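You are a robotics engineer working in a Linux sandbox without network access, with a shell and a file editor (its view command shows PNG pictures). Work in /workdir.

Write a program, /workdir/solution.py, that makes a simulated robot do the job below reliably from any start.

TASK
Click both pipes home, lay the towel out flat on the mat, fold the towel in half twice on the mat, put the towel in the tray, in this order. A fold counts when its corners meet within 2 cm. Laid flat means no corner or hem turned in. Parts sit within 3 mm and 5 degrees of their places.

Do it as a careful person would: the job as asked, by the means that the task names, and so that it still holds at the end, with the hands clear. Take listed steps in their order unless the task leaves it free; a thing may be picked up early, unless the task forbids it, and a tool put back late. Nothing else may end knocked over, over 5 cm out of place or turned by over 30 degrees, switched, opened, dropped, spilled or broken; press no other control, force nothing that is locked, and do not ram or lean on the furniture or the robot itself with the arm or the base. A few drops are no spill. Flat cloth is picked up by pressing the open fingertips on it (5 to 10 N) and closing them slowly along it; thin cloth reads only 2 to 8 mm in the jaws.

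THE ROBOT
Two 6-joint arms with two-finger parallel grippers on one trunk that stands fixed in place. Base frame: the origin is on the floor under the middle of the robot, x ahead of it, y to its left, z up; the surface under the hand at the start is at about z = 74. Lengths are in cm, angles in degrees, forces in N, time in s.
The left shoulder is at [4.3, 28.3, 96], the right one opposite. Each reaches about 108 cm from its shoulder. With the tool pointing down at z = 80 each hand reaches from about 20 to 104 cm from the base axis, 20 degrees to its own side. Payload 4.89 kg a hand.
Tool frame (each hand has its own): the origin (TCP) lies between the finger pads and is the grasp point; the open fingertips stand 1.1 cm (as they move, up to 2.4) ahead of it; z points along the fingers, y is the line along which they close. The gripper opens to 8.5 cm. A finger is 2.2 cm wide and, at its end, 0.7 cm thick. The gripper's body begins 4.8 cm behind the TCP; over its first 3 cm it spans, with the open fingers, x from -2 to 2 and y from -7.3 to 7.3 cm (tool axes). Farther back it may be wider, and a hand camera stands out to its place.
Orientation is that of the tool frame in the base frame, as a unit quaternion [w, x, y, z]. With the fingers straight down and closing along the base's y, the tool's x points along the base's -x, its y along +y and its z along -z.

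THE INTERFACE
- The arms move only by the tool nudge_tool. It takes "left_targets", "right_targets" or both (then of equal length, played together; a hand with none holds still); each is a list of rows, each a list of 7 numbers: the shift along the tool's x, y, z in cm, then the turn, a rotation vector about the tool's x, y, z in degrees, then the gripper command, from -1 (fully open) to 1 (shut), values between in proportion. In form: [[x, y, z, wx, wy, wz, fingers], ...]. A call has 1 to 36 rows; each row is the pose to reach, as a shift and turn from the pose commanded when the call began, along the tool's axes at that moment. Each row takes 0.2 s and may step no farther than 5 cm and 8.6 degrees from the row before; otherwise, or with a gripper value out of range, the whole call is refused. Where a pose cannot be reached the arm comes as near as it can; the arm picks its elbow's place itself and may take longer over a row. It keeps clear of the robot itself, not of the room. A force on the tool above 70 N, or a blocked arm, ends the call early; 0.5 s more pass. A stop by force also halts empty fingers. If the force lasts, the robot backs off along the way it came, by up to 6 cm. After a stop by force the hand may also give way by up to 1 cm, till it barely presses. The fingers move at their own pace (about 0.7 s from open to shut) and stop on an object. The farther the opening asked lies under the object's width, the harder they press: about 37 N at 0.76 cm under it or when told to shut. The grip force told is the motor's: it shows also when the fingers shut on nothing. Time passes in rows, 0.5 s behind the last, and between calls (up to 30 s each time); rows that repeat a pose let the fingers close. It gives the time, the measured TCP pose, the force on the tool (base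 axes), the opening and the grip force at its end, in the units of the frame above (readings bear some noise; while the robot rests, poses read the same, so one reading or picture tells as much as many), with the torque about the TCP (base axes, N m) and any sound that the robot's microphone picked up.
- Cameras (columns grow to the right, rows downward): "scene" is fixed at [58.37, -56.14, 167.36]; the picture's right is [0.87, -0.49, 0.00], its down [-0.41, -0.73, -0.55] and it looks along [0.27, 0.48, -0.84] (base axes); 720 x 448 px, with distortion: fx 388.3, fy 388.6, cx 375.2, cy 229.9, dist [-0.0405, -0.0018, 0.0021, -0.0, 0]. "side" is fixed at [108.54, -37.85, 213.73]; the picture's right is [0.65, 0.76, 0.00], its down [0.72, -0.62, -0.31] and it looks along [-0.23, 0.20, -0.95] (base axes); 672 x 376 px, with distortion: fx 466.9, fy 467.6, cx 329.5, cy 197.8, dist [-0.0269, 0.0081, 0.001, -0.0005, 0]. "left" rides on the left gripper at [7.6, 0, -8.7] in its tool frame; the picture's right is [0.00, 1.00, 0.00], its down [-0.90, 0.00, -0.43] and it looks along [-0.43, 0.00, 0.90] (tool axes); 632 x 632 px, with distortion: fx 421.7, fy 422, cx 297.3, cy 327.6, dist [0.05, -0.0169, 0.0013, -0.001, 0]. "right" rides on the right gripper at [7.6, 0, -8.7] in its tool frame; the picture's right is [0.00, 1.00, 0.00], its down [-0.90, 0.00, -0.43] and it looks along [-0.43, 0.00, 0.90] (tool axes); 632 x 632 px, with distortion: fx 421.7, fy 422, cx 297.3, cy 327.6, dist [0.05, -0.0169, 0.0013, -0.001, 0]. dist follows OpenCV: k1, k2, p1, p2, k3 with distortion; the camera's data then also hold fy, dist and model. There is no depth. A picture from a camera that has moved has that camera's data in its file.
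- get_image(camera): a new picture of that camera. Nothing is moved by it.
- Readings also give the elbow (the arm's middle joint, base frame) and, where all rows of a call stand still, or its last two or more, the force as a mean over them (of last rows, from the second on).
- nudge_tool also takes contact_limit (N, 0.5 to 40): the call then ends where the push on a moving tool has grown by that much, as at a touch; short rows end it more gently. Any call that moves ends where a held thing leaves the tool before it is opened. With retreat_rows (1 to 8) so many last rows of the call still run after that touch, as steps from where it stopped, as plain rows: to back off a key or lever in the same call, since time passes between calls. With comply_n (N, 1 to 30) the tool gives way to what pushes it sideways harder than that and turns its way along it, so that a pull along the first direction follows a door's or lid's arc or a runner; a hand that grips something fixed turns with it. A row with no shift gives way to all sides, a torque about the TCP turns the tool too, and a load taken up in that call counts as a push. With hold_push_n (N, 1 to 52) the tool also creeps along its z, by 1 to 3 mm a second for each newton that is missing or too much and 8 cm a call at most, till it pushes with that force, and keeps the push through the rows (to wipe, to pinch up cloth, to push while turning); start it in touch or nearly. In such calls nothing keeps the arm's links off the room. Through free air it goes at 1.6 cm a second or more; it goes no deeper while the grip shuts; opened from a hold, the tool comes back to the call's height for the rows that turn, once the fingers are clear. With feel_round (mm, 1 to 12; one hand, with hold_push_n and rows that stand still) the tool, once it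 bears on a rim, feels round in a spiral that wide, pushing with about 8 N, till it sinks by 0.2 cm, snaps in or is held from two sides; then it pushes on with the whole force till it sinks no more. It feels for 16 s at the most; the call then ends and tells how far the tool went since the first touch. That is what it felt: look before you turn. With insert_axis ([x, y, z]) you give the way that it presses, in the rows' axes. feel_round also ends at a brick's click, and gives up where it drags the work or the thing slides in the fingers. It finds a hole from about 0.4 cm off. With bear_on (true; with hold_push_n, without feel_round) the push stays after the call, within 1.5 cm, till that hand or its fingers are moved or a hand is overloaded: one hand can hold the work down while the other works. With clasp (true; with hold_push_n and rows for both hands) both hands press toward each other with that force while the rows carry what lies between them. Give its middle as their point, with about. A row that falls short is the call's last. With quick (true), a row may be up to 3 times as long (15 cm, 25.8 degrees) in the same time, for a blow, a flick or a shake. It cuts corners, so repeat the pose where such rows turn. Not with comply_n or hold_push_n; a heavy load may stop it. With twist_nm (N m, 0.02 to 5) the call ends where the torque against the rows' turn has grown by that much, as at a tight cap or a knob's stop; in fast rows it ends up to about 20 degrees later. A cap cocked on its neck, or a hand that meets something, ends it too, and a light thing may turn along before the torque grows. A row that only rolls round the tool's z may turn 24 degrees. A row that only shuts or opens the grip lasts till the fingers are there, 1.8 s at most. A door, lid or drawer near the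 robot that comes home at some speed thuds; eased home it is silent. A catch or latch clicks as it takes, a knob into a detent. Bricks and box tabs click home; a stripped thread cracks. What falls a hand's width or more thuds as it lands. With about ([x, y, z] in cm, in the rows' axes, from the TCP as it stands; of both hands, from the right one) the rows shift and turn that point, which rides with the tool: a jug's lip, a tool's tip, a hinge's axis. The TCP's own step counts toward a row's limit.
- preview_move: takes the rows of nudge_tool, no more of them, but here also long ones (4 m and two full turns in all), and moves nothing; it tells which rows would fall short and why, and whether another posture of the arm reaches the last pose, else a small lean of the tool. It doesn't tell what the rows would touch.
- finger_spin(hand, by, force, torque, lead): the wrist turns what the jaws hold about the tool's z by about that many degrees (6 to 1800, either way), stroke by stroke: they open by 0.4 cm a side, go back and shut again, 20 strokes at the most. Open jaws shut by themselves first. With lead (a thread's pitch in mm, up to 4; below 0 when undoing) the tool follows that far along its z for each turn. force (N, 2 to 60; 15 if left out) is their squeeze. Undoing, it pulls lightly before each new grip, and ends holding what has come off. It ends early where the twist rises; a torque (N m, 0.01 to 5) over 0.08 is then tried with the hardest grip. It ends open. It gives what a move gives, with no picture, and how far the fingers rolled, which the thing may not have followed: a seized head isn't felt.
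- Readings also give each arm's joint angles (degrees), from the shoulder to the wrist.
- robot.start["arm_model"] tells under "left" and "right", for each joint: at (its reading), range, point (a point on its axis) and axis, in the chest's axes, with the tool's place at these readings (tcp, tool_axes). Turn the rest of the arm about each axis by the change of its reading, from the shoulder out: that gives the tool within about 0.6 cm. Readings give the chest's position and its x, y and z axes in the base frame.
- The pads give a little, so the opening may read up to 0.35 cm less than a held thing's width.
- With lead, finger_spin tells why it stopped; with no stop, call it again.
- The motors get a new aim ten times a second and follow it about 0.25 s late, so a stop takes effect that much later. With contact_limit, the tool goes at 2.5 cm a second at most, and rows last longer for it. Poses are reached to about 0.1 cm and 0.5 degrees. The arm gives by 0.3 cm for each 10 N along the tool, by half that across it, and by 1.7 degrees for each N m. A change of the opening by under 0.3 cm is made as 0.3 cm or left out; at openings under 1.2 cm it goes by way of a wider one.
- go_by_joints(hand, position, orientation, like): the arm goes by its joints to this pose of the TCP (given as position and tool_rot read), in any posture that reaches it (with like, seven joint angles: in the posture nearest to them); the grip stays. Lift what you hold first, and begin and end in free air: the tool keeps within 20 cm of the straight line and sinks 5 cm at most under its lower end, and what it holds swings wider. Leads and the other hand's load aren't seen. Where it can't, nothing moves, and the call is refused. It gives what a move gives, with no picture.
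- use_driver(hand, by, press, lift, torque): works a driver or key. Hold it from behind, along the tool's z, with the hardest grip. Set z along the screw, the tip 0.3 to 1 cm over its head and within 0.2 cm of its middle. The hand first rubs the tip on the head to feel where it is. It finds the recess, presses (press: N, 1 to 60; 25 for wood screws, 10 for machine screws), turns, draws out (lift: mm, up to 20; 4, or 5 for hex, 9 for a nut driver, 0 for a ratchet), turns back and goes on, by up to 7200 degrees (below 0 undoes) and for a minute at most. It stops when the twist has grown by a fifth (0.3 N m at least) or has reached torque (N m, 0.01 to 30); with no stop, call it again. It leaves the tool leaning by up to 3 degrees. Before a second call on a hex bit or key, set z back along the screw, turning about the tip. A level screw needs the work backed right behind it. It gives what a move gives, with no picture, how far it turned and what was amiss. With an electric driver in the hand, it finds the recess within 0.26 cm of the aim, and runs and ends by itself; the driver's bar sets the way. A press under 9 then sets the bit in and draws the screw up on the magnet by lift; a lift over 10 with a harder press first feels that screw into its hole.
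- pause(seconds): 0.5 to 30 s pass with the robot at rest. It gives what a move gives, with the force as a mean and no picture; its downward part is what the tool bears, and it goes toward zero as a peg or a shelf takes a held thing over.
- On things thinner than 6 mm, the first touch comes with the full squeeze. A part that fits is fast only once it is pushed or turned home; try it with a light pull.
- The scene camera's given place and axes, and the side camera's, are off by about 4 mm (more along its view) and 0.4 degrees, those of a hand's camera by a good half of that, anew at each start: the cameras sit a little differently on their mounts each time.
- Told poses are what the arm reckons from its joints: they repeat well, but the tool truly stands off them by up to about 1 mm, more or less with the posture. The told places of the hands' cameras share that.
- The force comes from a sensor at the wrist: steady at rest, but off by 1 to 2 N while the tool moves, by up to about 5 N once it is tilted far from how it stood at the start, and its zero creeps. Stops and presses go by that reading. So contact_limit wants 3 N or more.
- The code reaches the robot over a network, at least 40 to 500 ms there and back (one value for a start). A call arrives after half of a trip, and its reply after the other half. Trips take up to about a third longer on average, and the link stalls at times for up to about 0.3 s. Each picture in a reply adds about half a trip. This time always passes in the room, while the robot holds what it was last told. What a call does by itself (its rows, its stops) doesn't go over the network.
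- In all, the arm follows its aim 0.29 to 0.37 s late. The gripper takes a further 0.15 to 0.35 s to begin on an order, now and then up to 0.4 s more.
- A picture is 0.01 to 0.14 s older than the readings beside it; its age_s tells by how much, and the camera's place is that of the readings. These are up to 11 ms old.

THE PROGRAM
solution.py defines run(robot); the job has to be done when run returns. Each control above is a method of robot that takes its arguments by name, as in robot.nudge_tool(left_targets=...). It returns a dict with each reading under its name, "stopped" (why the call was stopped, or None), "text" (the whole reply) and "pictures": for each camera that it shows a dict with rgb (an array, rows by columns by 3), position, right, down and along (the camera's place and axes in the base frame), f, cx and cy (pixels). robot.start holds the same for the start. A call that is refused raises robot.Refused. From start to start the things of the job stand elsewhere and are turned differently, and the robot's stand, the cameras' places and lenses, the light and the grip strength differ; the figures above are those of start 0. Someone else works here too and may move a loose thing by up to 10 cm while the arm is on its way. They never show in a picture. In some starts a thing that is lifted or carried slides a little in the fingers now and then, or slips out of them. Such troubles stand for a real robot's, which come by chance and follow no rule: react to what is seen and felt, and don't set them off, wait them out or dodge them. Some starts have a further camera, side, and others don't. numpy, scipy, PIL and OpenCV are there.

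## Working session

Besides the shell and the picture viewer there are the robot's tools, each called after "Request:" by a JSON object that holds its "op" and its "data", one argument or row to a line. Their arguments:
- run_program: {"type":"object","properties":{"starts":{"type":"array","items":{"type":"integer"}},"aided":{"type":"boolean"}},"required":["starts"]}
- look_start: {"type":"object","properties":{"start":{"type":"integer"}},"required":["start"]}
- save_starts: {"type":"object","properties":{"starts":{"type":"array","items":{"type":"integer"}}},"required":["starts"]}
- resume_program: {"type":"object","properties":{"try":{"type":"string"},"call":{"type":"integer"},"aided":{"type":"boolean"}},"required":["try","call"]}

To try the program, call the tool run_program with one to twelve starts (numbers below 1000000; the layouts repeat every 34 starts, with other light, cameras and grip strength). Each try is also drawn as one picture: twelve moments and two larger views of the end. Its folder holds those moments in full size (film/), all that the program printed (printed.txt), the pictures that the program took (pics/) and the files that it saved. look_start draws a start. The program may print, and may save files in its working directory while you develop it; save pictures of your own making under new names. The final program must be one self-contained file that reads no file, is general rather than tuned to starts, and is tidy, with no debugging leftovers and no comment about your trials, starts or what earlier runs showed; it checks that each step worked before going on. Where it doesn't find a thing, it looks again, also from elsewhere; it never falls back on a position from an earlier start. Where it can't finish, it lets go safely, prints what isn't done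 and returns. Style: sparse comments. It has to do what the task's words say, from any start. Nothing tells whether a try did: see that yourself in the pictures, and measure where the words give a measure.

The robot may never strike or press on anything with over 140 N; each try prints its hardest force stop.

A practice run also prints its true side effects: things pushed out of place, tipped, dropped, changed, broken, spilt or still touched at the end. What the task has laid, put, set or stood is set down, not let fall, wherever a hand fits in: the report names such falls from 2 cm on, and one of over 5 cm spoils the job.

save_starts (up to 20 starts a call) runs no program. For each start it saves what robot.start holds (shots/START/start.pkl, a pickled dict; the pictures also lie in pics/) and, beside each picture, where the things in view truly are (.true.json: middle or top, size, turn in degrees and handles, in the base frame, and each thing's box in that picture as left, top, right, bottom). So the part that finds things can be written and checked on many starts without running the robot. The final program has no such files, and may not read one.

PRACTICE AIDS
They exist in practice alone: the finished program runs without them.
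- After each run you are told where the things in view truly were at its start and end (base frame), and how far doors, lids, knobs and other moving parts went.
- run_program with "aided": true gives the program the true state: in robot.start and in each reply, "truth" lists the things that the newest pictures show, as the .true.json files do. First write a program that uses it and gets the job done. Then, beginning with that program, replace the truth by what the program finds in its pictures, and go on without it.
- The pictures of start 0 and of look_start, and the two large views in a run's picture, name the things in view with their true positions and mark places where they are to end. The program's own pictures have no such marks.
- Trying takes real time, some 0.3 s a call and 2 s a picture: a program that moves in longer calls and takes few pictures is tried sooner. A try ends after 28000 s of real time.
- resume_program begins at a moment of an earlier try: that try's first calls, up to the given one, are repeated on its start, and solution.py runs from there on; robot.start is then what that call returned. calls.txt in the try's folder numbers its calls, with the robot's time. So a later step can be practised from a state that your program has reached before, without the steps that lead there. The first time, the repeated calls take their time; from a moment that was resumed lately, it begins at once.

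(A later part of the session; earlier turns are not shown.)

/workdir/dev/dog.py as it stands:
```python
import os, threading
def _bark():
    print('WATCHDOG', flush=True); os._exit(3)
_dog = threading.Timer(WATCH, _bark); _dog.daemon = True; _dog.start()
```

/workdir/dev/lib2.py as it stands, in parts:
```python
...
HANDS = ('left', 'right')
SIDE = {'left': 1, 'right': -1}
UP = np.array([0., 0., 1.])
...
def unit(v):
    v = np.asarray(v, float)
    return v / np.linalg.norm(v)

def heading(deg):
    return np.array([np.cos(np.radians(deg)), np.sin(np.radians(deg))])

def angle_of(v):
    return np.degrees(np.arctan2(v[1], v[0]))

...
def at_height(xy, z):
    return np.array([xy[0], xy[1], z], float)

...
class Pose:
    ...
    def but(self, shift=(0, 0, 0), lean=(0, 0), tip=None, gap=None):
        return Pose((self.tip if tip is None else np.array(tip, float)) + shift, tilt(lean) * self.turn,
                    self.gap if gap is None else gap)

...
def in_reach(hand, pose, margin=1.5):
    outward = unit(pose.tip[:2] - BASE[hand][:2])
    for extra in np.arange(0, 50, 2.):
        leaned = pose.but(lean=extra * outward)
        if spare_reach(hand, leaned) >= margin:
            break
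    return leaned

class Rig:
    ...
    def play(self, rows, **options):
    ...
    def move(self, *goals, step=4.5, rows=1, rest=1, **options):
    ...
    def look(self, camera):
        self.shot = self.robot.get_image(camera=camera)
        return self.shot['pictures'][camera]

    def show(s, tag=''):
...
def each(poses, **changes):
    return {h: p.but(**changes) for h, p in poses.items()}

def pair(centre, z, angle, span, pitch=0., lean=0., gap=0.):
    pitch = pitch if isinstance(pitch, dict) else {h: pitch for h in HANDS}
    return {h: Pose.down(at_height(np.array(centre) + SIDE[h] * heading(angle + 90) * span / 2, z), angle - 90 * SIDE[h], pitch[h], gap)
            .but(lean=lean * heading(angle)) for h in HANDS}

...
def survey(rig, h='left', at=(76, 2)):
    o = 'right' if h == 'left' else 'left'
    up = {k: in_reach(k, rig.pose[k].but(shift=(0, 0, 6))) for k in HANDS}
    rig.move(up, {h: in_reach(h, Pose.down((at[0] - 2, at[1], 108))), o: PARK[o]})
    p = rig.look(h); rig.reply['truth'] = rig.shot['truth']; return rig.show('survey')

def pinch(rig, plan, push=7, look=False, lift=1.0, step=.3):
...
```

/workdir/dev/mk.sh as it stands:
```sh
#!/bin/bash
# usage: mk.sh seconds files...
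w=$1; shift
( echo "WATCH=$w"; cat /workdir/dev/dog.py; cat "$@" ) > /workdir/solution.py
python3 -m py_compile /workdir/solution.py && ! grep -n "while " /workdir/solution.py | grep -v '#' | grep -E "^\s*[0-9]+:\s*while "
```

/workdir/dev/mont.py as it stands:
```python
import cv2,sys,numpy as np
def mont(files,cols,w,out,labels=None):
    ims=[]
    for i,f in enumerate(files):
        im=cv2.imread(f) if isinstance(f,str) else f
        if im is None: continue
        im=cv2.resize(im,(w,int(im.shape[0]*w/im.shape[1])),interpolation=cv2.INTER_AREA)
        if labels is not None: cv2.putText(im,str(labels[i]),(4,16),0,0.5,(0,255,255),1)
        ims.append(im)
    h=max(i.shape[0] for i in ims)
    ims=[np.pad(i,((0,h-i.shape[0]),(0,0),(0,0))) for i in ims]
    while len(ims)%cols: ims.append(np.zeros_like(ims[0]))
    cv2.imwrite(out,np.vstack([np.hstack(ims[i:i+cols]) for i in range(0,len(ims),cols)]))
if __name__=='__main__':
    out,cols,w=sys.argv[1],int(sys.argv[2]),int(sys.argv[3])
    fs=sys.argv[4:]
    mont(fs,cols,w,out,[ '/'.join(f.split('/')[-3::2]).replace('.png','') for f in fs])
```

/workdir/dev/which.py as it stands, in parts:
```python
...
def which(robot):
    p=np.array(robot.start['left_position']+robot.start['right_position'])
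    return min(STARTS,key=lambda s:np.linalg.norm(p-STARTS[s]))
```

View /workdir/dev/m.png

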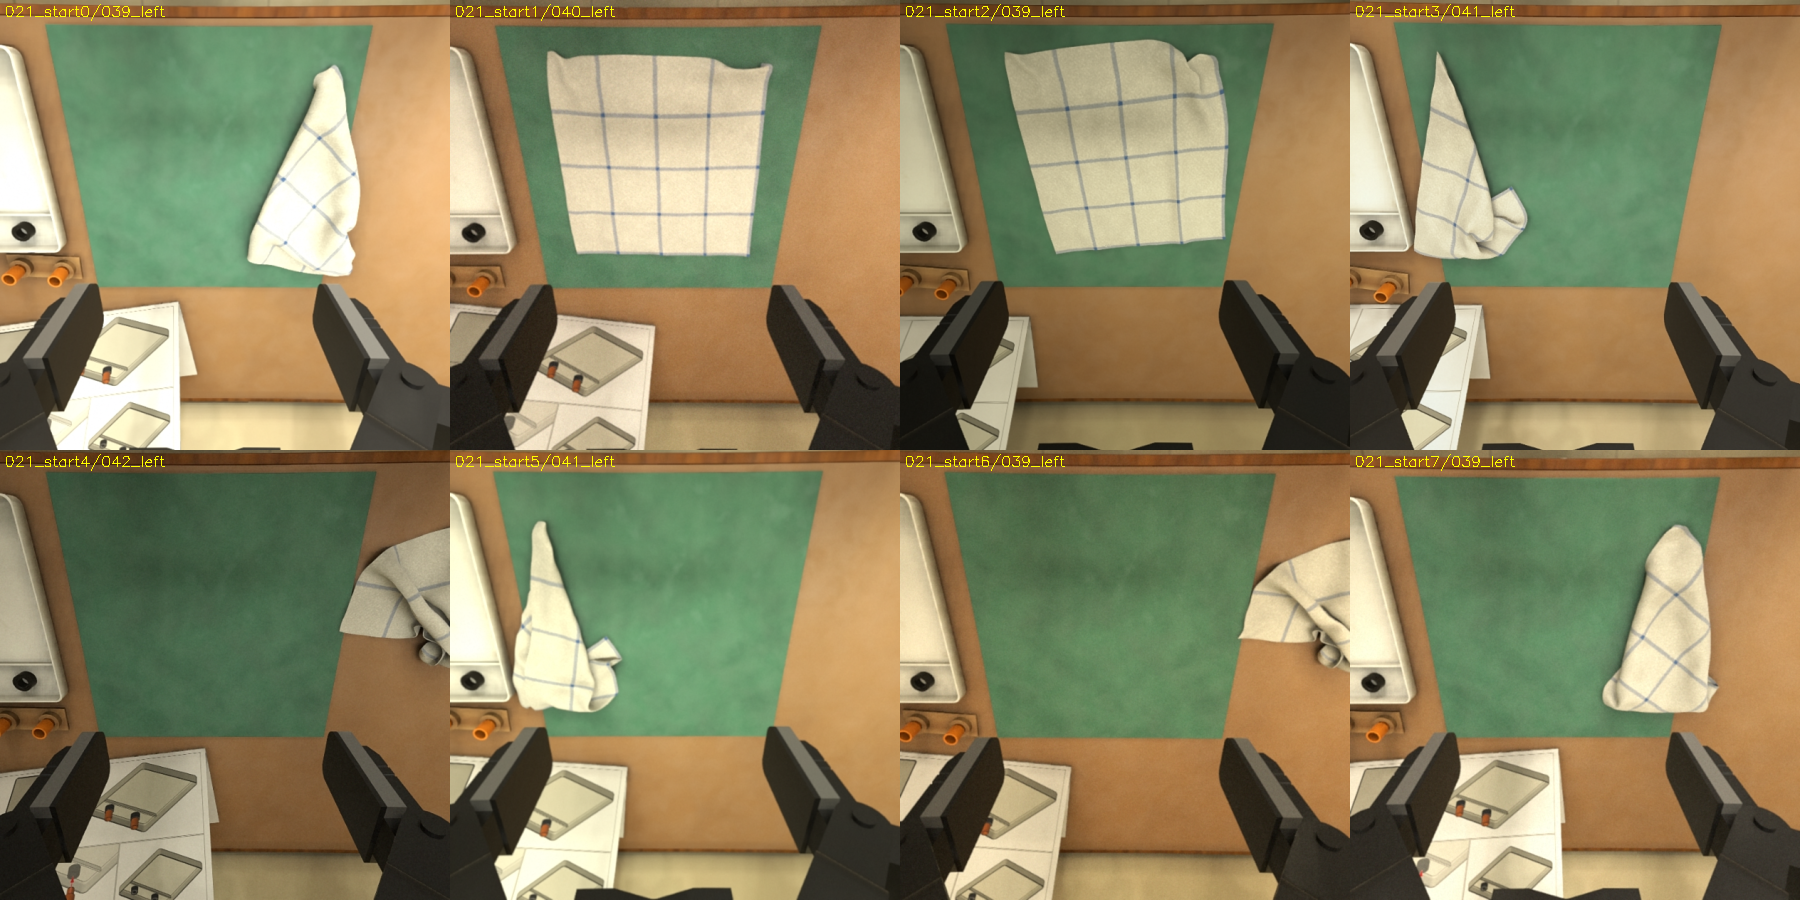

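```bash
cd /workdir; cat >> dev/dog.py <<'EOF'
import builtins
_log = open('log.txt', 'w', buffering=1)
say = builtins.print
def print(*a, **k): builtins.print(*a, file=_log)
EOF
sed -i "s/    print('WATCHDOG'/    say('WATCHDOG'/" dev/dog.py
cat > dev/e19.py <<'EOF'
def press(rig, plan, push):
    rig.move(each(plan, shift=(0, 0, 5)), each(plan, shift=(0, 0, 1.5)))
    rig.move(each(plan, shift=(0, 0, -1)), step=.5, rest=0, contact_limit=3)
    down = np.mean([rig.pose[h].turn.inv().apply(-UP) for h in plan], 0).tolist()
    rig.move({h: rig.pose[h] for h in plan}, rows=4, rest=0, hold_push_n=push, insert_axis=down)
    return down
def run(robot):
    rig = Rig(robot)
    C=rig.show()[:,:2]
    def close():
        rig.move({'left':Pose.down((67,13,82)),'right':Pose.down((67,-11,82))}); rig.look('left'); rig.look('right'); return rig.show('close')[:,:2]
    close()
    plan={'left':Pose.down(at_height(C[3]+(.8,-.4),74.4),0,0,0),'right':Pose.down(at_height(C[2]+(1.0,.2),74.4),0,0,0)}
    down=press(rig,plan,6); rig.show('pressed')
    for i in range(3):
        rig.move({h:rig.pose[h].but(shift=(-.3,SIDE[h]*.4,0)) for h in HANDS},rest=1,hold_push_n=6,insert_axis=down); rig.show('pulled')
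    rig.move(each(rig.pose,shift=(0,0,3)),step=.7)
    C=close()
    survey(rig)
EOF
dev/mk.sh 900 dev/lib2.py dev/e19.py
cat > dev/last.sh <<'EOF'
#!/bin/bash
d=$(ls -d /workdir/runs/* | tail -1); cut -c1-${1:-190} $d/log.txt; python3 /workdir/dev/mont.py /workdir/dev/m.png ${2:-4} ${3:-400} $(ls $d/pics/*.png | grep -v /000_)
EOF
chmod +x dev/last.sh
```

```text
(no output)
```

Request:
{"op": "resume_program", "data": {
  "try": "021_start1",
  "call": 31,
  "aided": true
}}

```text
start 1: the program ran to its end; ended at 88 s after 15 calls; force stops 0; side effects: none; picture: runs/022_start1/film.png
truly, at the start (base frame, cm): overflow pipe middle [95.8, -28.2, 76.6], turned 179.0 degrees; overflow pipe middle [95.7, -35.2, 76.6], turned 179.0 degrees; towel middle [77.6, 34.7, 75.7], its own corners [[74.4, 43.0, 74.1], [81.9, 38.4, 74.1], [79.9, 20.9, 74.5], [66.4, 36.3, 74.2]], 32% lying open; mat top [79.0, 1.7, 74.3], turned -90.0 degrees; wet tray top [73.1, -32.8, 74.4], turned -90.0 degrees; tray middle [76.0, -32.8, 75.4], turned -90.0 degrees
truly, at the end (base frame, cm): overflow pipe middle [95.8, -28.2, 76.6], turned 179.0 degrees; overflow pipe middle [95.7, -35.2, 76.6], turned 179.0 degrees; towel middle [76.3, 2.0, 74.4], its own corners [[91.4, 16.6, 74.7], [90.4, -12.0, 74.6], [61.0, -12.8, 74.4], [63.1, 15.0, 74.4]], 98% lying open; mat top [79.0, 1.7, 74.3], turned -90.0 degrees; wet tray top [73.1, -32.8, 74.4], turned -90.0 degrees; tray middle [76.0, -32.8, 75.4], turned -90.0 degrees; pipe holder middle [95.8, -31.7, 74.8], turned -91.0 degrees
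```

```bash
cd /workdir; dev/last.sh 190 3 450
```

```text
 t 66.5 | l [74.03, 2.04, 108.07] F[0.0, 0.3, -0.3] w8.52 | r [63.96, -35.96, 97.95] F[-0.2, 0.1, 0.1] w8.52 
      TOWEL [[91.8, 16.8, 74.7], [91.2, -12.2, 74.6], [62.1, -12.3, 74.4], [63.5, 14.7, 75.1]] top 75.8 open 0.97 D [29.0, 29.1, 27.0, 28.4, 41.6, 38.6]
close t 69.3 | l [66.97, 12.9, 81.94] F[0.1, -0.3, 0.0] w8.52 | r [67.09, -11.05, 81.94] F[0.1, 0.1, 0.4] w8.52 
      TOWEL [[91.8, 16.8, 74.7], [91.2, -12.2, 74.6], [62.1, -12.3, 74.4], [63.5, 14.7, 75.1]] top 75.8 open 0.97 D [29.0, 29.1, 27.0, 28.4, 41.6, 38.6]
pressed t 75.6 | l [64.29, 14.2, 74.48] F[-0.7, 0.2, 5.1] w0.0 | r [63.19, -12.18, 74.45] F[-0.6, 0.0, 4.9] w0.0 
      TOWEL [[91.8, 16.8, 74.7], [91.2, -12.2, 74.6], [62.3, -12.4, 74.3], [63.8, 14.4, 74.3]] top 75.6 open 0.97 D [29.0, 28.9, 26.8, 28.1, 41.5, 38.2]
pulled t 76.9 | l [64.08, 14.46, 74.54] F[0.7, -1.2, 3.9] w0.0 | r [62.9, -12.53, 74.46] F[0.7, 1.3, 6.3] w0.0 
      TOWEL [[91.8, 16.8, 74.7], [91.2, -12.2, 74.6], [62.0, -12.8, 74.3], [63.6, 14.7, 74.3]] top 75.5 open 0.98 D [29.0, 29.2, 27.5, 28.3, 42.0, 38.5]
pulled t 78.3 | l [63.77, 14.83, 74.49] F[1.3, -2.6, 5.1] w0.0 | r [62.64, -12.83, 74.46] F[1.5, 2.4, 5.8] w0.0 
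      TOWEL [[91.5, 16.6, 74.7], [90.9, -12.0, 74.6], [61.7, -13.1, 74.3], [63.3, 15.1, 74.3]] top 75.4 open 0.96 D [28.6, 29.2, 28.2, 28.2, 42.1, 38.7]
pulled t 79.7 | l [63.5, 15.24, 74.51] F[1.2, -4.3, 5.2] w0.0 | r [62.36, -13.21, 74.46] F[1.0, 3.6, 5.2] w0.0 
      TOWEL [[91.4, 16.6, 74.7], [90.5, -12.0, 74.6], [61.5, -13.5, 74.3], [63.1, 15.3, 74.3]] top 75.5 open 0.97 D [28.6, 29.0, 28.8, 28.3, 42.4, 38.7]
   miss left [-0.11  0.12 -0.33]
   miss right [-0.12 -0.18 -0.32]
close t 83.5 | l [67.03, 12.95, 82.0] F[-0.5, 0.3, -0.4] w8.49 | r [67.01, -10.97, 82.05] F[0.2, -0.2, 0.0] w8.49 
      TOWEL [[91.4, 16.6, 74.7], [90.4, -12.0, 74.6], [61.0, -12.8, 74.4], [63.1, 15.0, 74.4]] top 75.7 open 0.98 D [28.6, 29.4, 27.9, 28.3, 42.3, 38.4]
survey t 87.4 | l [74.01, 1.98, 107.98] F[0.1, 0.3, -0.5] w8.49 | r [64.07, -35.97, 98.11] F[0.0, 0.7, 0.0] w8.49 
      TOWEL [[91.4, 16.6, 74.7], [90.4, -12.0, 74.6], [61.0, -12.8, 74.4], [63.1, 15.0, 74.4]] top 75.7 open 0.98 D [28.6, 29.4, 27.9, 28.3, 42.3, 38.4]
```

View /workdir/dev/m.png

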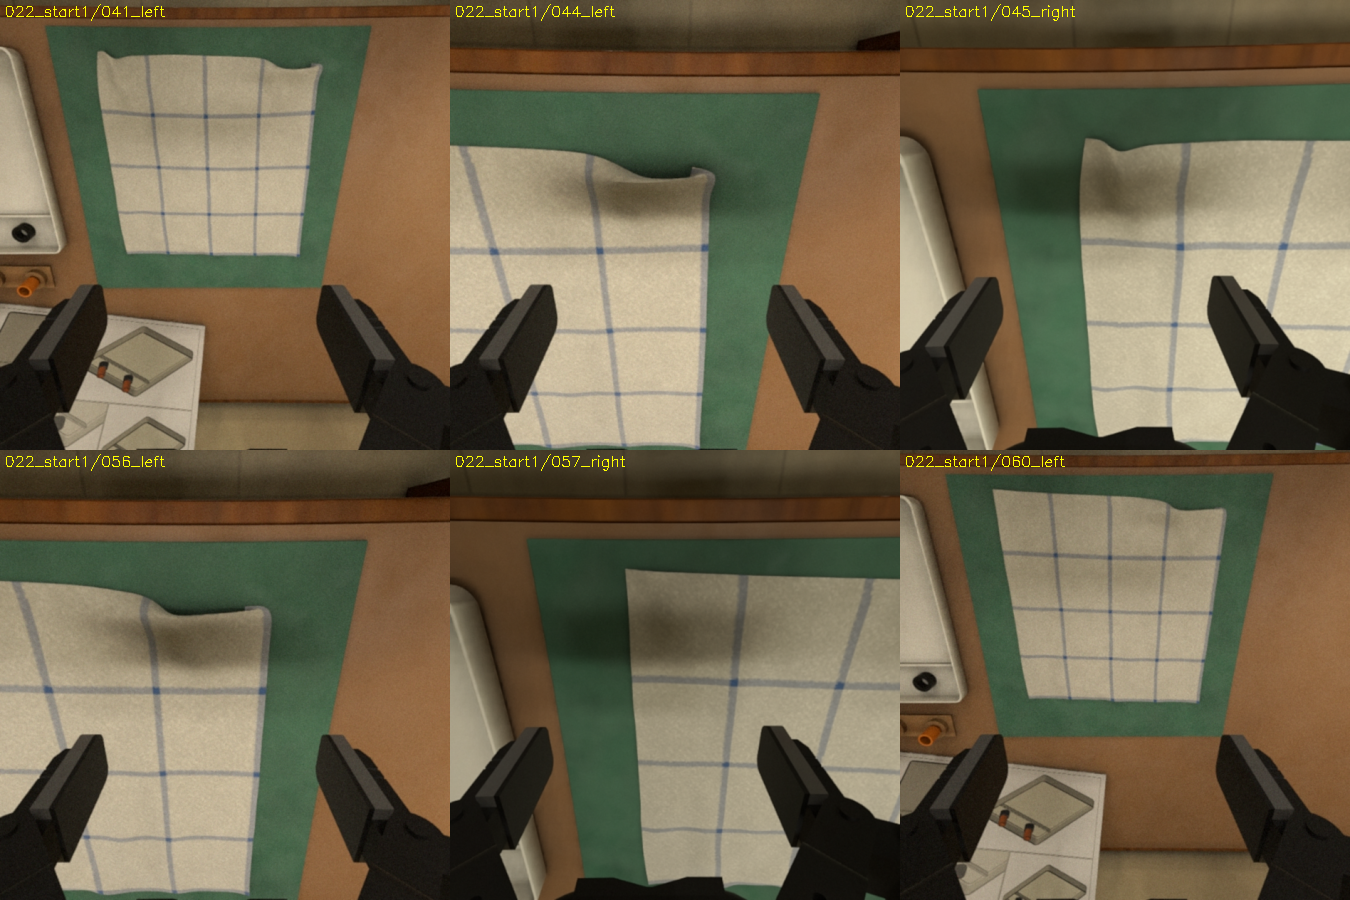

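```bash
cd /workdir; cat > dev/e20.py <<'EOF'
def press(rig, plan, push, **k):
    rig.move(each(plan, shift=(0, 0, 5)), each(plan, shift=(0, 0, 1.5)))
    rig.move(each(plan, shift=(0, 0, -1)), step=.5, rest=0, contact_limit=3)
    down = np.mean([rig.pose[h].turn.inv().apply(-UP) for h in plan], 0).tolist()
    rig.move({h: rig.pose[h] for h in plan}, rows=4, rest=0, hold_push_n=push, insert_axis=down, **k)
    return down
def run(robot):
    rig = Rig(robot); k=which(robot)
    def go(*ws,**k): rig.move(*ws,**k); return rig.show()
    gap,a,b=[(2.6,1.6,1.6),(3.0,1.7,2.0)][k%2]; rev=k//2%2; pitch=22
    corner={'left':(np.array([66.4,36.3]),unit([.94,.35]),unit([.35,-.94])),'right':(np.array([79.9,20.9]),unit([.05,1]),unit([-1,.05]))}
    rig.move({'left':Pose.down((68,36,90),0),'right':Pose.down((72,-10,92),0,15)})
    c,side,held=corner['right']
    p=Pose.down(at_height(c+a*side+b*held,74.3),angle_of(side),pitch,gap)
    rig.go('right',p.but(shift=(-2,-8,10))); pinch(rig,{'right':p},look=True)
    c,side,held=corner['left']
    press(rig,{'left':Pose.down(at_height(c+1.3*side+1.0*held,74.1),angle_of(side),0,0)},7,bear_on=True)
    R=lambda d: in_reach('right',Pose.down(at_height(c+1.3*side+d*held,78),angle_of(side),pitch,0))
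    rig.go('right',rig.pose['right'].but(shift=(0,-2,4)),R(21),step=2)
    rig.go('right',R(28),step=.5,contact_limit=3,rest=0); rig.show('taut')
    rig.go('right',rig.pose['right'].but(shift=at_height(-2*held,-1.5)))
    rig.go('left',rig.pose['left'].but(shift=(0,0,3)),Pose.down(at_height(c+4*side,83),angle_of(side)),step=2); rig.look('left')
    c=rig.show('opened')[3,:2]
    pinch(rig,{'left':Pose.down(at_height(c+a*side+b*held,74.1),angle_of(side),pitch,gap)},look=True)
    span=29-2*b-gap-2
    def at(x,z,lean,g=0,out=0):
        return {h:in_reach(h,Pose.down((x,1.7+SIDE[h]*(span/2+out),z),0,lean,g)) for h in HANDS}
    go(each(rig.pose,shift=(0,-2,14)),at(80,106,30),step=3,rest=2)
    span=28; go(at(80,106,30),step=.25,contact_limit=3,rest=0)
    span=rig.pose['left'].tip[1]-rig.pose['right'].tip[1]-.8; print('span',span)
    go(at(80,106,30),at(97,105,35),step=3,rest=3)
    rig.look('left');rig.look('right')
    go(at(94,100,30),at(74,83,25),at(68,76.5,25),at(66.5,75.4,25),step=2.5)
    if rev:
        go(at(66,74.9,25,0,-.3),step=.5,contact_limit=3,rest=0)
        down=rig.pose['left'].turn.inv().apply(-UP).tolist()
        rig.move(dict(rig.pose),rows=3,rest=0,hold_push_n=5,insert_axis=down)
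        rig.look('left');rig.look('right')
        P=dict(rig.pose)
        rig.play({h:[P[h].but(gap=g,shift=(0,SIDE[h]*o,0)) for g,o in ((1.3,.65),(1.3,.65),(1.6,.9),(1.9,1.15),(2.2,1.4),(2.5,1.6),(2.5,1.7))] for h in HANDS},hold_push_n=5,insert_axis=down)
        rig.show('reverse')
        go(each(rig.pose,shift=(0,0,4)),step=.8)
    else:
        go(at(66,75.4,25,3,.8),rows=4,rest=2)
        C=go(at(64.5,79,25,3,1.5))[:,:2]
        rig.look('left');rig.look('right')
        plan={'left':Pose.down(at_height(C[3]+(1.0,-.3),74.4),0,0,0),'right':Pose.down(at_height(C[2]+(1.0,.3),74.4),0,0,0)}
        down=press(rig,plan,6); rig.show('pressed')
        rig.move({h:rig.pose[h].but(shift=(0,SIDE[h]*2.5,.25)) for h in HANDS},step=.15,rest=0,contact_limit=3); rig.show('pulled')
        go(each(rig.pose,shift=(0,0,3)),step=.7)
    C=survey(rig)[:,:2]; say(k,'flat',np.round([np.linalg.norm(C[i]-C[j]) for i,j in ((0,1),(1,2),(2,3),(3,0),(0,2),(1,3))],1))
    ml,mr=(C[0]+C[3])/2,(C[1]+C[2])/2
    A0=angle_of(ml-mr)-90; span=np.linalg.norm(ml-mr)-4; m=(ml+mr)/2
    rig.move(pair(m,90,A0,span+4,0,0,4))
    pinch(rig,pair(m,74.4,A0,span,0,0,4),look=True)
    span=np.linalg.norm(rig.pose['left'].tip-rig.pose['right'].tip)
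    c=np.array([77.5,1.7]); A=-45; u=heading(A)
    go(pair(m,89.5,A0,span),pair((80,1.7),90,A/2,span,0,10),pair(c+10*u,90,A,span,0,27),step=2,rest=2)
    go(pair(c+7*u,86.5,A,span,0,25),pair(c-4*u,77.5,A,span,0,35),pair(c-7*u,75.6,A,span,0,45),step=2)
    go(pair(c-7*u,75.6,A,span,0,45,1.5),rest=2)
    go(pair(c-10*u,78,A,span,0,45,1.5),pair(c-10*u,84,A,span,0,20,1.5))
    C=survey(rig)[:,:2]; say(k,'fold1',np.round(C[0]-C[3],1),np.round(C[1]-C[2],1))
    a=(C[0]+C[3])/2; b=(C[1]+C[2])/2
    v=unit(a-b); u=np.array([v[1],-v[0]])
    centre=(a+b)/2-u*7.0
    B=angle_of(v); pitch={'left':20,'right':5}
    rig.move(pair(centre,92,B/2,24,10,0,4))
    pinch(rig,pair(centre,74.5,B,10,pitch,0,4),look=True)
    span=np.linalg.norm(rig.pose['left'].tip-rig.pose['right'].tip)
    go(each(rig.pose,shift=(0,0,4)),pair(centre,89,B,span,pitch,15),pair(c+(8,0),89,0,span,pitch,15),step=2,rest=2)
    u=heading(0)
    go(pair(c+5*u,86,0,span,pitch,15),pair(c-5*u,77.8,0,span,pitch,35),pair(c-8*u,76,0,span,pitch,45),step=2)
    go(pair(c-8*u,76,0,span,pitch,45,2.2),rest=2)
    go(pair(c-11*u,78.5,0,span,pitch,45,2.2),pair(c-11*u,84,0,span+10,pitch,20,2.2))
    C=survey(rig); say(k,'fold2',np.round(C-C.mean(0),1).tolist())
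EOF
dev/mk.sh 1200 dev/lib2.py dev/which.py dev/e20.py
```

```text
(no output)
```

Request:
{"op": "run_program", "data": {
  "starts": [0,1,2,3],
  "aided": true
}}

```text
start 0: the program ran to its end; ended at 141 s after 73 calls; force stops 0; side effects: none; picture: runs/023_start0/film.png
truly, at the start (base frame, cm): overflow pipe middle [94.2, -23.0, 76.6], turned 177.0 degrees; overflow pipe middle [93.8, -30.0, 76.6], turned 177.0 degrees; towel middle [77.6, 34.7, 75.7], its own corners [[74.4, 43.0, 74.1], [81.9, 38.4, 74.1], [79.9, 20.9, 74.5], [66.4, 36.3, 74.2]], 32% lying open; mat top [79.0, 1.7, 74.3], turned -90.0 degrees; wet tray top [73.1, -32.8, 74.4], turned -90.0 degrees; tray middle [76.0, -32.8, 75.4], turned -90.0 degrees; pipe holder middle [94.0, -26.5, 74.8], turned -93.0 degrees
truly, at the end (base frame, cm): overflow pipe middle [94.2, -23.0, 76.6], turned 177.0 degrees; overflow pipe middle [93.8, -30.0, 76.6], turned 177.0 degrees; towel middle [76.0, 2.6, 74.9], its own corners [[82.8, -5.2, 74.5], [81.6, -4.0, 74.4], [79.9, -1.1, 74.4], [84.7, -0.9, 75.2]], 28% lying open; mat top [79.0, 1.7, 74.3], turned -90.0 degrees; wet tray top [73.1, -32.8, 74.4], turned -90.0 degrees; tray middle [76.0, -32.8, 75.4], turned -90.0 degrees; pipe holder middle [94.0, -26.5, 74.8], turned -93.0 degrees
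0 flat [28.7 29.1 29.3 29.  42.  40. ]
0 fold1 [0.7 0.3] [1.  0.8]
0 fold2 [[0.5, -2.4, -0.1], [-0.7, -1.2, -0.2], [-2.3, 1.7, -0.2], [2.5, 1.9, 0.6]]

start 1: the program ran to its end; ended at 162 s after 73 calls; force stops 0; side effects: none; picture: runs/023_start1/film.png
truly, at the start (base frame, cm): overflow pipe middle [95.8, -28.2, 76.6], turned 179.0 degrees; overflow pipe middle [95.7, -35.2, 76.6], turned 179.0 degrees; towel middle [77.6, 34.7, 75.7], its own corners [[74.4, 43.0, 74.1], [81.9, 38.4, 74.1], [79.9, 20.9, 74.5], [66.4, 36.3, 74.2]], 32% lying open; mat top [79.0, 1.7, 74.3], turned -90.0 degrees; wet tray top [73.1, -32.8, 74.4], turned -90.0 degrees; tray middle [76.0, -32.8, 75.4], turned -90.0 degrees
truly, at the end (base frame, cm): overflow pipe middle [95.8, -28.2, 76.6], turned 179.0 degrees; overflow pipe middle [95.7, -35.2, 76.6], turned 179.0 degrees; towel middle [76.4, 3.3, 75.4], its own corners [[82.7, -5.7, 74.4], [76.7, -4.1, 74.4], [75.6, 0.8, 74.4], [83.0, 1.0, 74.9]], 28% lying open; mat top [79.0, 1.7, 74.3], turned -90.0 degrees; wet tray top [73.1, -32.8, 74.4], turned -90.0 degrees; tray middle [76.0, -32.8, 75.4], turned -90.0 degrees; pipe holder middle [95.8, -31.7, 74.8], turned -91.0 degrees
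1 flat [28.1 29.3 29.4 29.4 42.3 39.9]
1 fold1 [0.6 0.4] [1.1 1. ]
1 fold2 [[3.2, -3.7, -0.1], [-2.8, -2.1, -0.1], [-3.9, 2.8, -0.1], [3.5, 3.0, 0.4]]

start 2: the program ran to its end; ended at 150 s after 70 calls; force stops 0; side effects: none; picture: runs/023_start2/film.png
truly, at the start (base frame, cm): overflow pipe middle [96.7, -25.8, 76.6], turned 174.0 degrees; overflow pipe middle [96.0, -32.8, 76.6], turned 174.0 degrees; towel middle [77.6, 34.7, 75.7], its own corners [[74.4, 43.0, 74.1], [81.9, 38.4, 74.1], [79.9, 20.9, 74.5], [66.4, 36.3, 74.2]], 32% lying open; mat top [79.0, 1.7, 74.3], turned -90.0 degrees; wet tray top [73.1, -32.8, 74.4], turned -90.0 degrees
truly, at the end (base frame, cm): overflow pipe middle [96.7, -25.8, 76.6], turned 174.0 degrees; overflow pipe middle [96.0, -32.8, 76.6], turned 174.0 degrees; towel middle [77.0, 4.7, 75.3], its own corners [[82.7, -5.9, 74.6], [82.0, -5.3, 74.4], [76.5, 6.2, 74.8], [86.7, 11.6, 75.0]], 32% lying open; mat top [79.0, 1.7, 74.3], turned -90.0 degrees; wet tray top [73.1, -32.8, 74.4], turned -90.0 degrees; tray middle [76.0, -32.8, 75.4], turned -90.0 degrees; pipe holder middle [96.3, -29.3, 74.8], turned -96.0 degrees
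2 flat [28.3 29.3 28.7 28.8 41.7 39.7]
2 fold1 [0.7 0. ] [1.2 0.3]
2 fold2 [[0.7, -7.6, -0.1], [0.0, -7.0, -0.3], [-5.5, 4.6, 0.1], [4.7, 10.0, 0.3]]

start 3: the program ran to its end; ended at 176 s after 70 calls; force stops 0; side effects: none; picture: runs/023_start3/film.png
truly, at the start (base frame, cm): overflow pipe middle [97.4, -27.1, 76.6], turned 170.0 degrees; overflow pipe middle [96.3, -34.0, 76.6], turned 170.0 degrees; towel middle [77.6, 34.7, 75.7], its own corners [[74.4, 43.0, 74.1], [81.9, 38.4, 74.1], [79.9, 20.9, 74.5], [66.4, 36.4, 74.2]], 32% lying open; mat top [79.0, 1.7, 74.3], turned -90.0 degrees; wet tray top [73.2, -32.8, 74.4], turned -90.0 degrees; tray middle [76.0, -32.8, 75.4], turned -90.0 degrees
truly, at the end (base frame, cm): overflow pipe middle [97.4, -27.1, 76.6], turned 170.0 degrees; overflow pipe middle [96.3, -34.0, 76.6], turned 170.0 degrees; towel middle [76.7, 5.2, 75.8], its own corners [[82.7, -5.6, 74.9], [82.1, -4.3, 74.4], [73.0, 8.8, 74.4], [86.4, 7.8, 74.5]], 32% lying open; mat top [79.0, 1.7, 74.3], turned -90.0 degrees; wet tray top [73.2, -32.8, 74.4], turned -90.0 degrees; tray middle [76.0, -32.8, 75.4], turned -90.0 degrees; pipe holder middle [96.8, -30.6, 74.8], turned -100.0 degrees
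3 flat [28.5 29.2 28.8 28.8 41.8 39.7]
3 fold1 [0.7 0.1] [0.9 0.5]
3 fold2 [[1.6, -7.3, 0.3], [1.0, -6.0, -0.2], [-8.1, 7.1, -0.2], [5.3, 6.1, -0.1]]
```

```bash
cd /workdir; for d in runs/023_*; do echo $d; grep -E "span|NOT|REACH|pinched|taut|pulled|reverse" $d/log.txt | cut -c1-150; done;  python3 dev/mont.py dev/m.png 6 300 $(for d in runs/023_*; do ls $d/pics/*.png | grep -v /000_ | sed -n '3p;5p;8p;10p'; ls $d/pics/*left.png | tail -4 | sed -n '1p;4p'; done)
```

```text
runs/023_start0
pinched t 14.9 | l [67.98, 36.01, 90.02] F[-0.3, 0.2, 0.3] w8.52 | r [78.34, 22.66, 75.83] F[1.1, -0.3, -0.1] w0.17 
taut t 26.8 | l [68.05, 35.74, 74.13] F[0.9, -2.1, 6.0] w0.0 | r [76.99, 11.56, 78.14] F[0.7, 0.5, -0.7] w0.17 
pinched t 45.3 | l [68.59, 35.59, 75.57] F[-0.4, -0.7, -1.0] w0.19 | r [76.29, 13.47, 76.55] F[0.4, -0.5, 0.0] w0.17 
span 23.511266728789355
pulled t 70.7 | l [65.85, 15.6, 74.45] F[-0.1, 0.0, 2.2] w0.0 | r [65.66, -12.57, 74.47] F[0.7, -0.8, 3.1] w0.0 
pinched t 89.7 | l [79.13, 14.95, 75.37] F[-0.2, -0.8, -0.8] w0.24 | r [79.25, -10.05, 75.46] F[0.7, -0.3, 0.1] w0.24 
pinched t 125.0 | l [73.4, 5.92, 75.82] F[-0.6, -1.4, -0.7] w0.31 | r [80.5, -1.22, 75.65] F[0.6, -0.3, -0.1] w0.24 
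runs/023_start1
pinched t 17.9 | l [67.97, 36.01, 89.99] F[0.5, -0.2, 0.2] w8.52 | r [78.06, 22.76, 75.82] F[-1.0, 0.1, 1.5] w0.21 
taut t 31.5 | l [67.99, 35.73, 74.11] F[-0.1, -2.5, 6.9] w0.0 | r [77.01, 11.5, 78.07] F[-0.2, 0.8, -0.4] w0.21 
pinched t 46.6 | l [68.72, 35.09, 75.48] F[0.4, -0.7, -0.7] w0.24 | r [76.27, 13.4, 76.46] F[0.4, 0.4, -0.2] w0.21 
span 23.3727081679875
pulled t 78.2 | l [65.76, 18.0, 74.35] F[0.3, -0.7, -0.4] w0.0 | r [65.52, -14.08, 74.5] F[0.3, 0.6, 0.7] w0.0 
pinched t 101.7 | l [77.89, 13.96, 75.35] F[0.4, -0.6, -0.5] w0.24 | r [79.28, -10.79, 75.46] F[-0.1, 0.1, -0.5] w0.24 
pinched t 144.5 | l [73.35, 5.81, 75.69] F[0.6, -1.2, -2.2] w0.24 | r [80.41, -1.22, 75.61] F[0.1, -0.1, 0.3] w0.24 
runs/023_start2
pinched t 16.9 | l [68.01, 36.04, 90.04] F[0.4, -0.5, 0.3] w8.53 | r [78.45, 22.59, 75.85] F[1.9, 2.0, 0.3] w0.19 
taut t 29.2 | l [68.08, 35.78, 74.1] F[0.1, -1.9, 6.8] w0.0 | r [77.04, 11.51, 78.03] F[0.3, 1.4, -0.2] w0.19 
pinched t 42.7 | l [68.59, 35.26, 75.54] F[-0.1, 0.5, 0.3] w0.25 | r [76.31, 13.38, 76.47] F[0.2, 1.4, 0.2] w0.19 
span 23.452488214299127
reverse t 62.9 | l [66.07, 14.79, 74.77] F[-0.3, -2.7, 2.8] w2.57 | r [66.02, -11.34, 74.82] F[0.2, 3.8, 4.8] w2.48 
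pinched t 93.3 | l [78.61, 13.92, 75.42] F[-0.2, -0.4, -0.2] w0.25 | r [78.21, -10.71, 75.42] F[0.0, -0.2, -0.8] w0.25 
pinched t 134.0 | l [73.03, 5.9, 75.85] F[0.6, -0.6, -0.1] w0.37 | r [80.02, -1.23, 75.53] F[0.0, 0.0, -0.5] w0.25 
runs/023_start3
pinched t 18.1 | l [68.0, 35.99, 89.99] F[-0.4, -0.2, 0.2] w8.52 | r [78.04, 22.68, 75.66] F[-0.2, 1.5, -0.1] w0.19 
taut t 32.2 | l [68.1, 35.75, 74.13] F[0.6, -2.9, 6.6] w0.0 | r [76.96, 11.6, 77.99] F[0.3, 1.9, 0.1] w0.19 
pinched t 53.7 | l [68.71, 35.34, 75.55] F[-0.5, -1.1, -0.3] w0.19 | r [76.26, 13.45, 76.49] F[0.0, 0.9, 0.4] w0.19 
span 23.263943326565073
reverse t 78.6 | l [66.18, 14.95, 74.84] F[0.6, -5.4, 5.6] w2.59 | r [66.15, -11.36, 74.89] F[0.4, 3.3, 5.0] w2.52 
pinched t 113.6 | l [79.15, 14.45, 75.47] F[-0.4, -0.5, -0.6] w0.24 | r [78.23, -10.37, 75.43] F[0.1, 0.4, 0.5] w0.29 
pinched t 157.1 | l [73.22, 5.96, 75.73] F[0.4, -1.4, -1.3] w0.29 | r [80.26, -1.1, 75.44] F[-0.1, -0.1, 0.1] w0.29 
```

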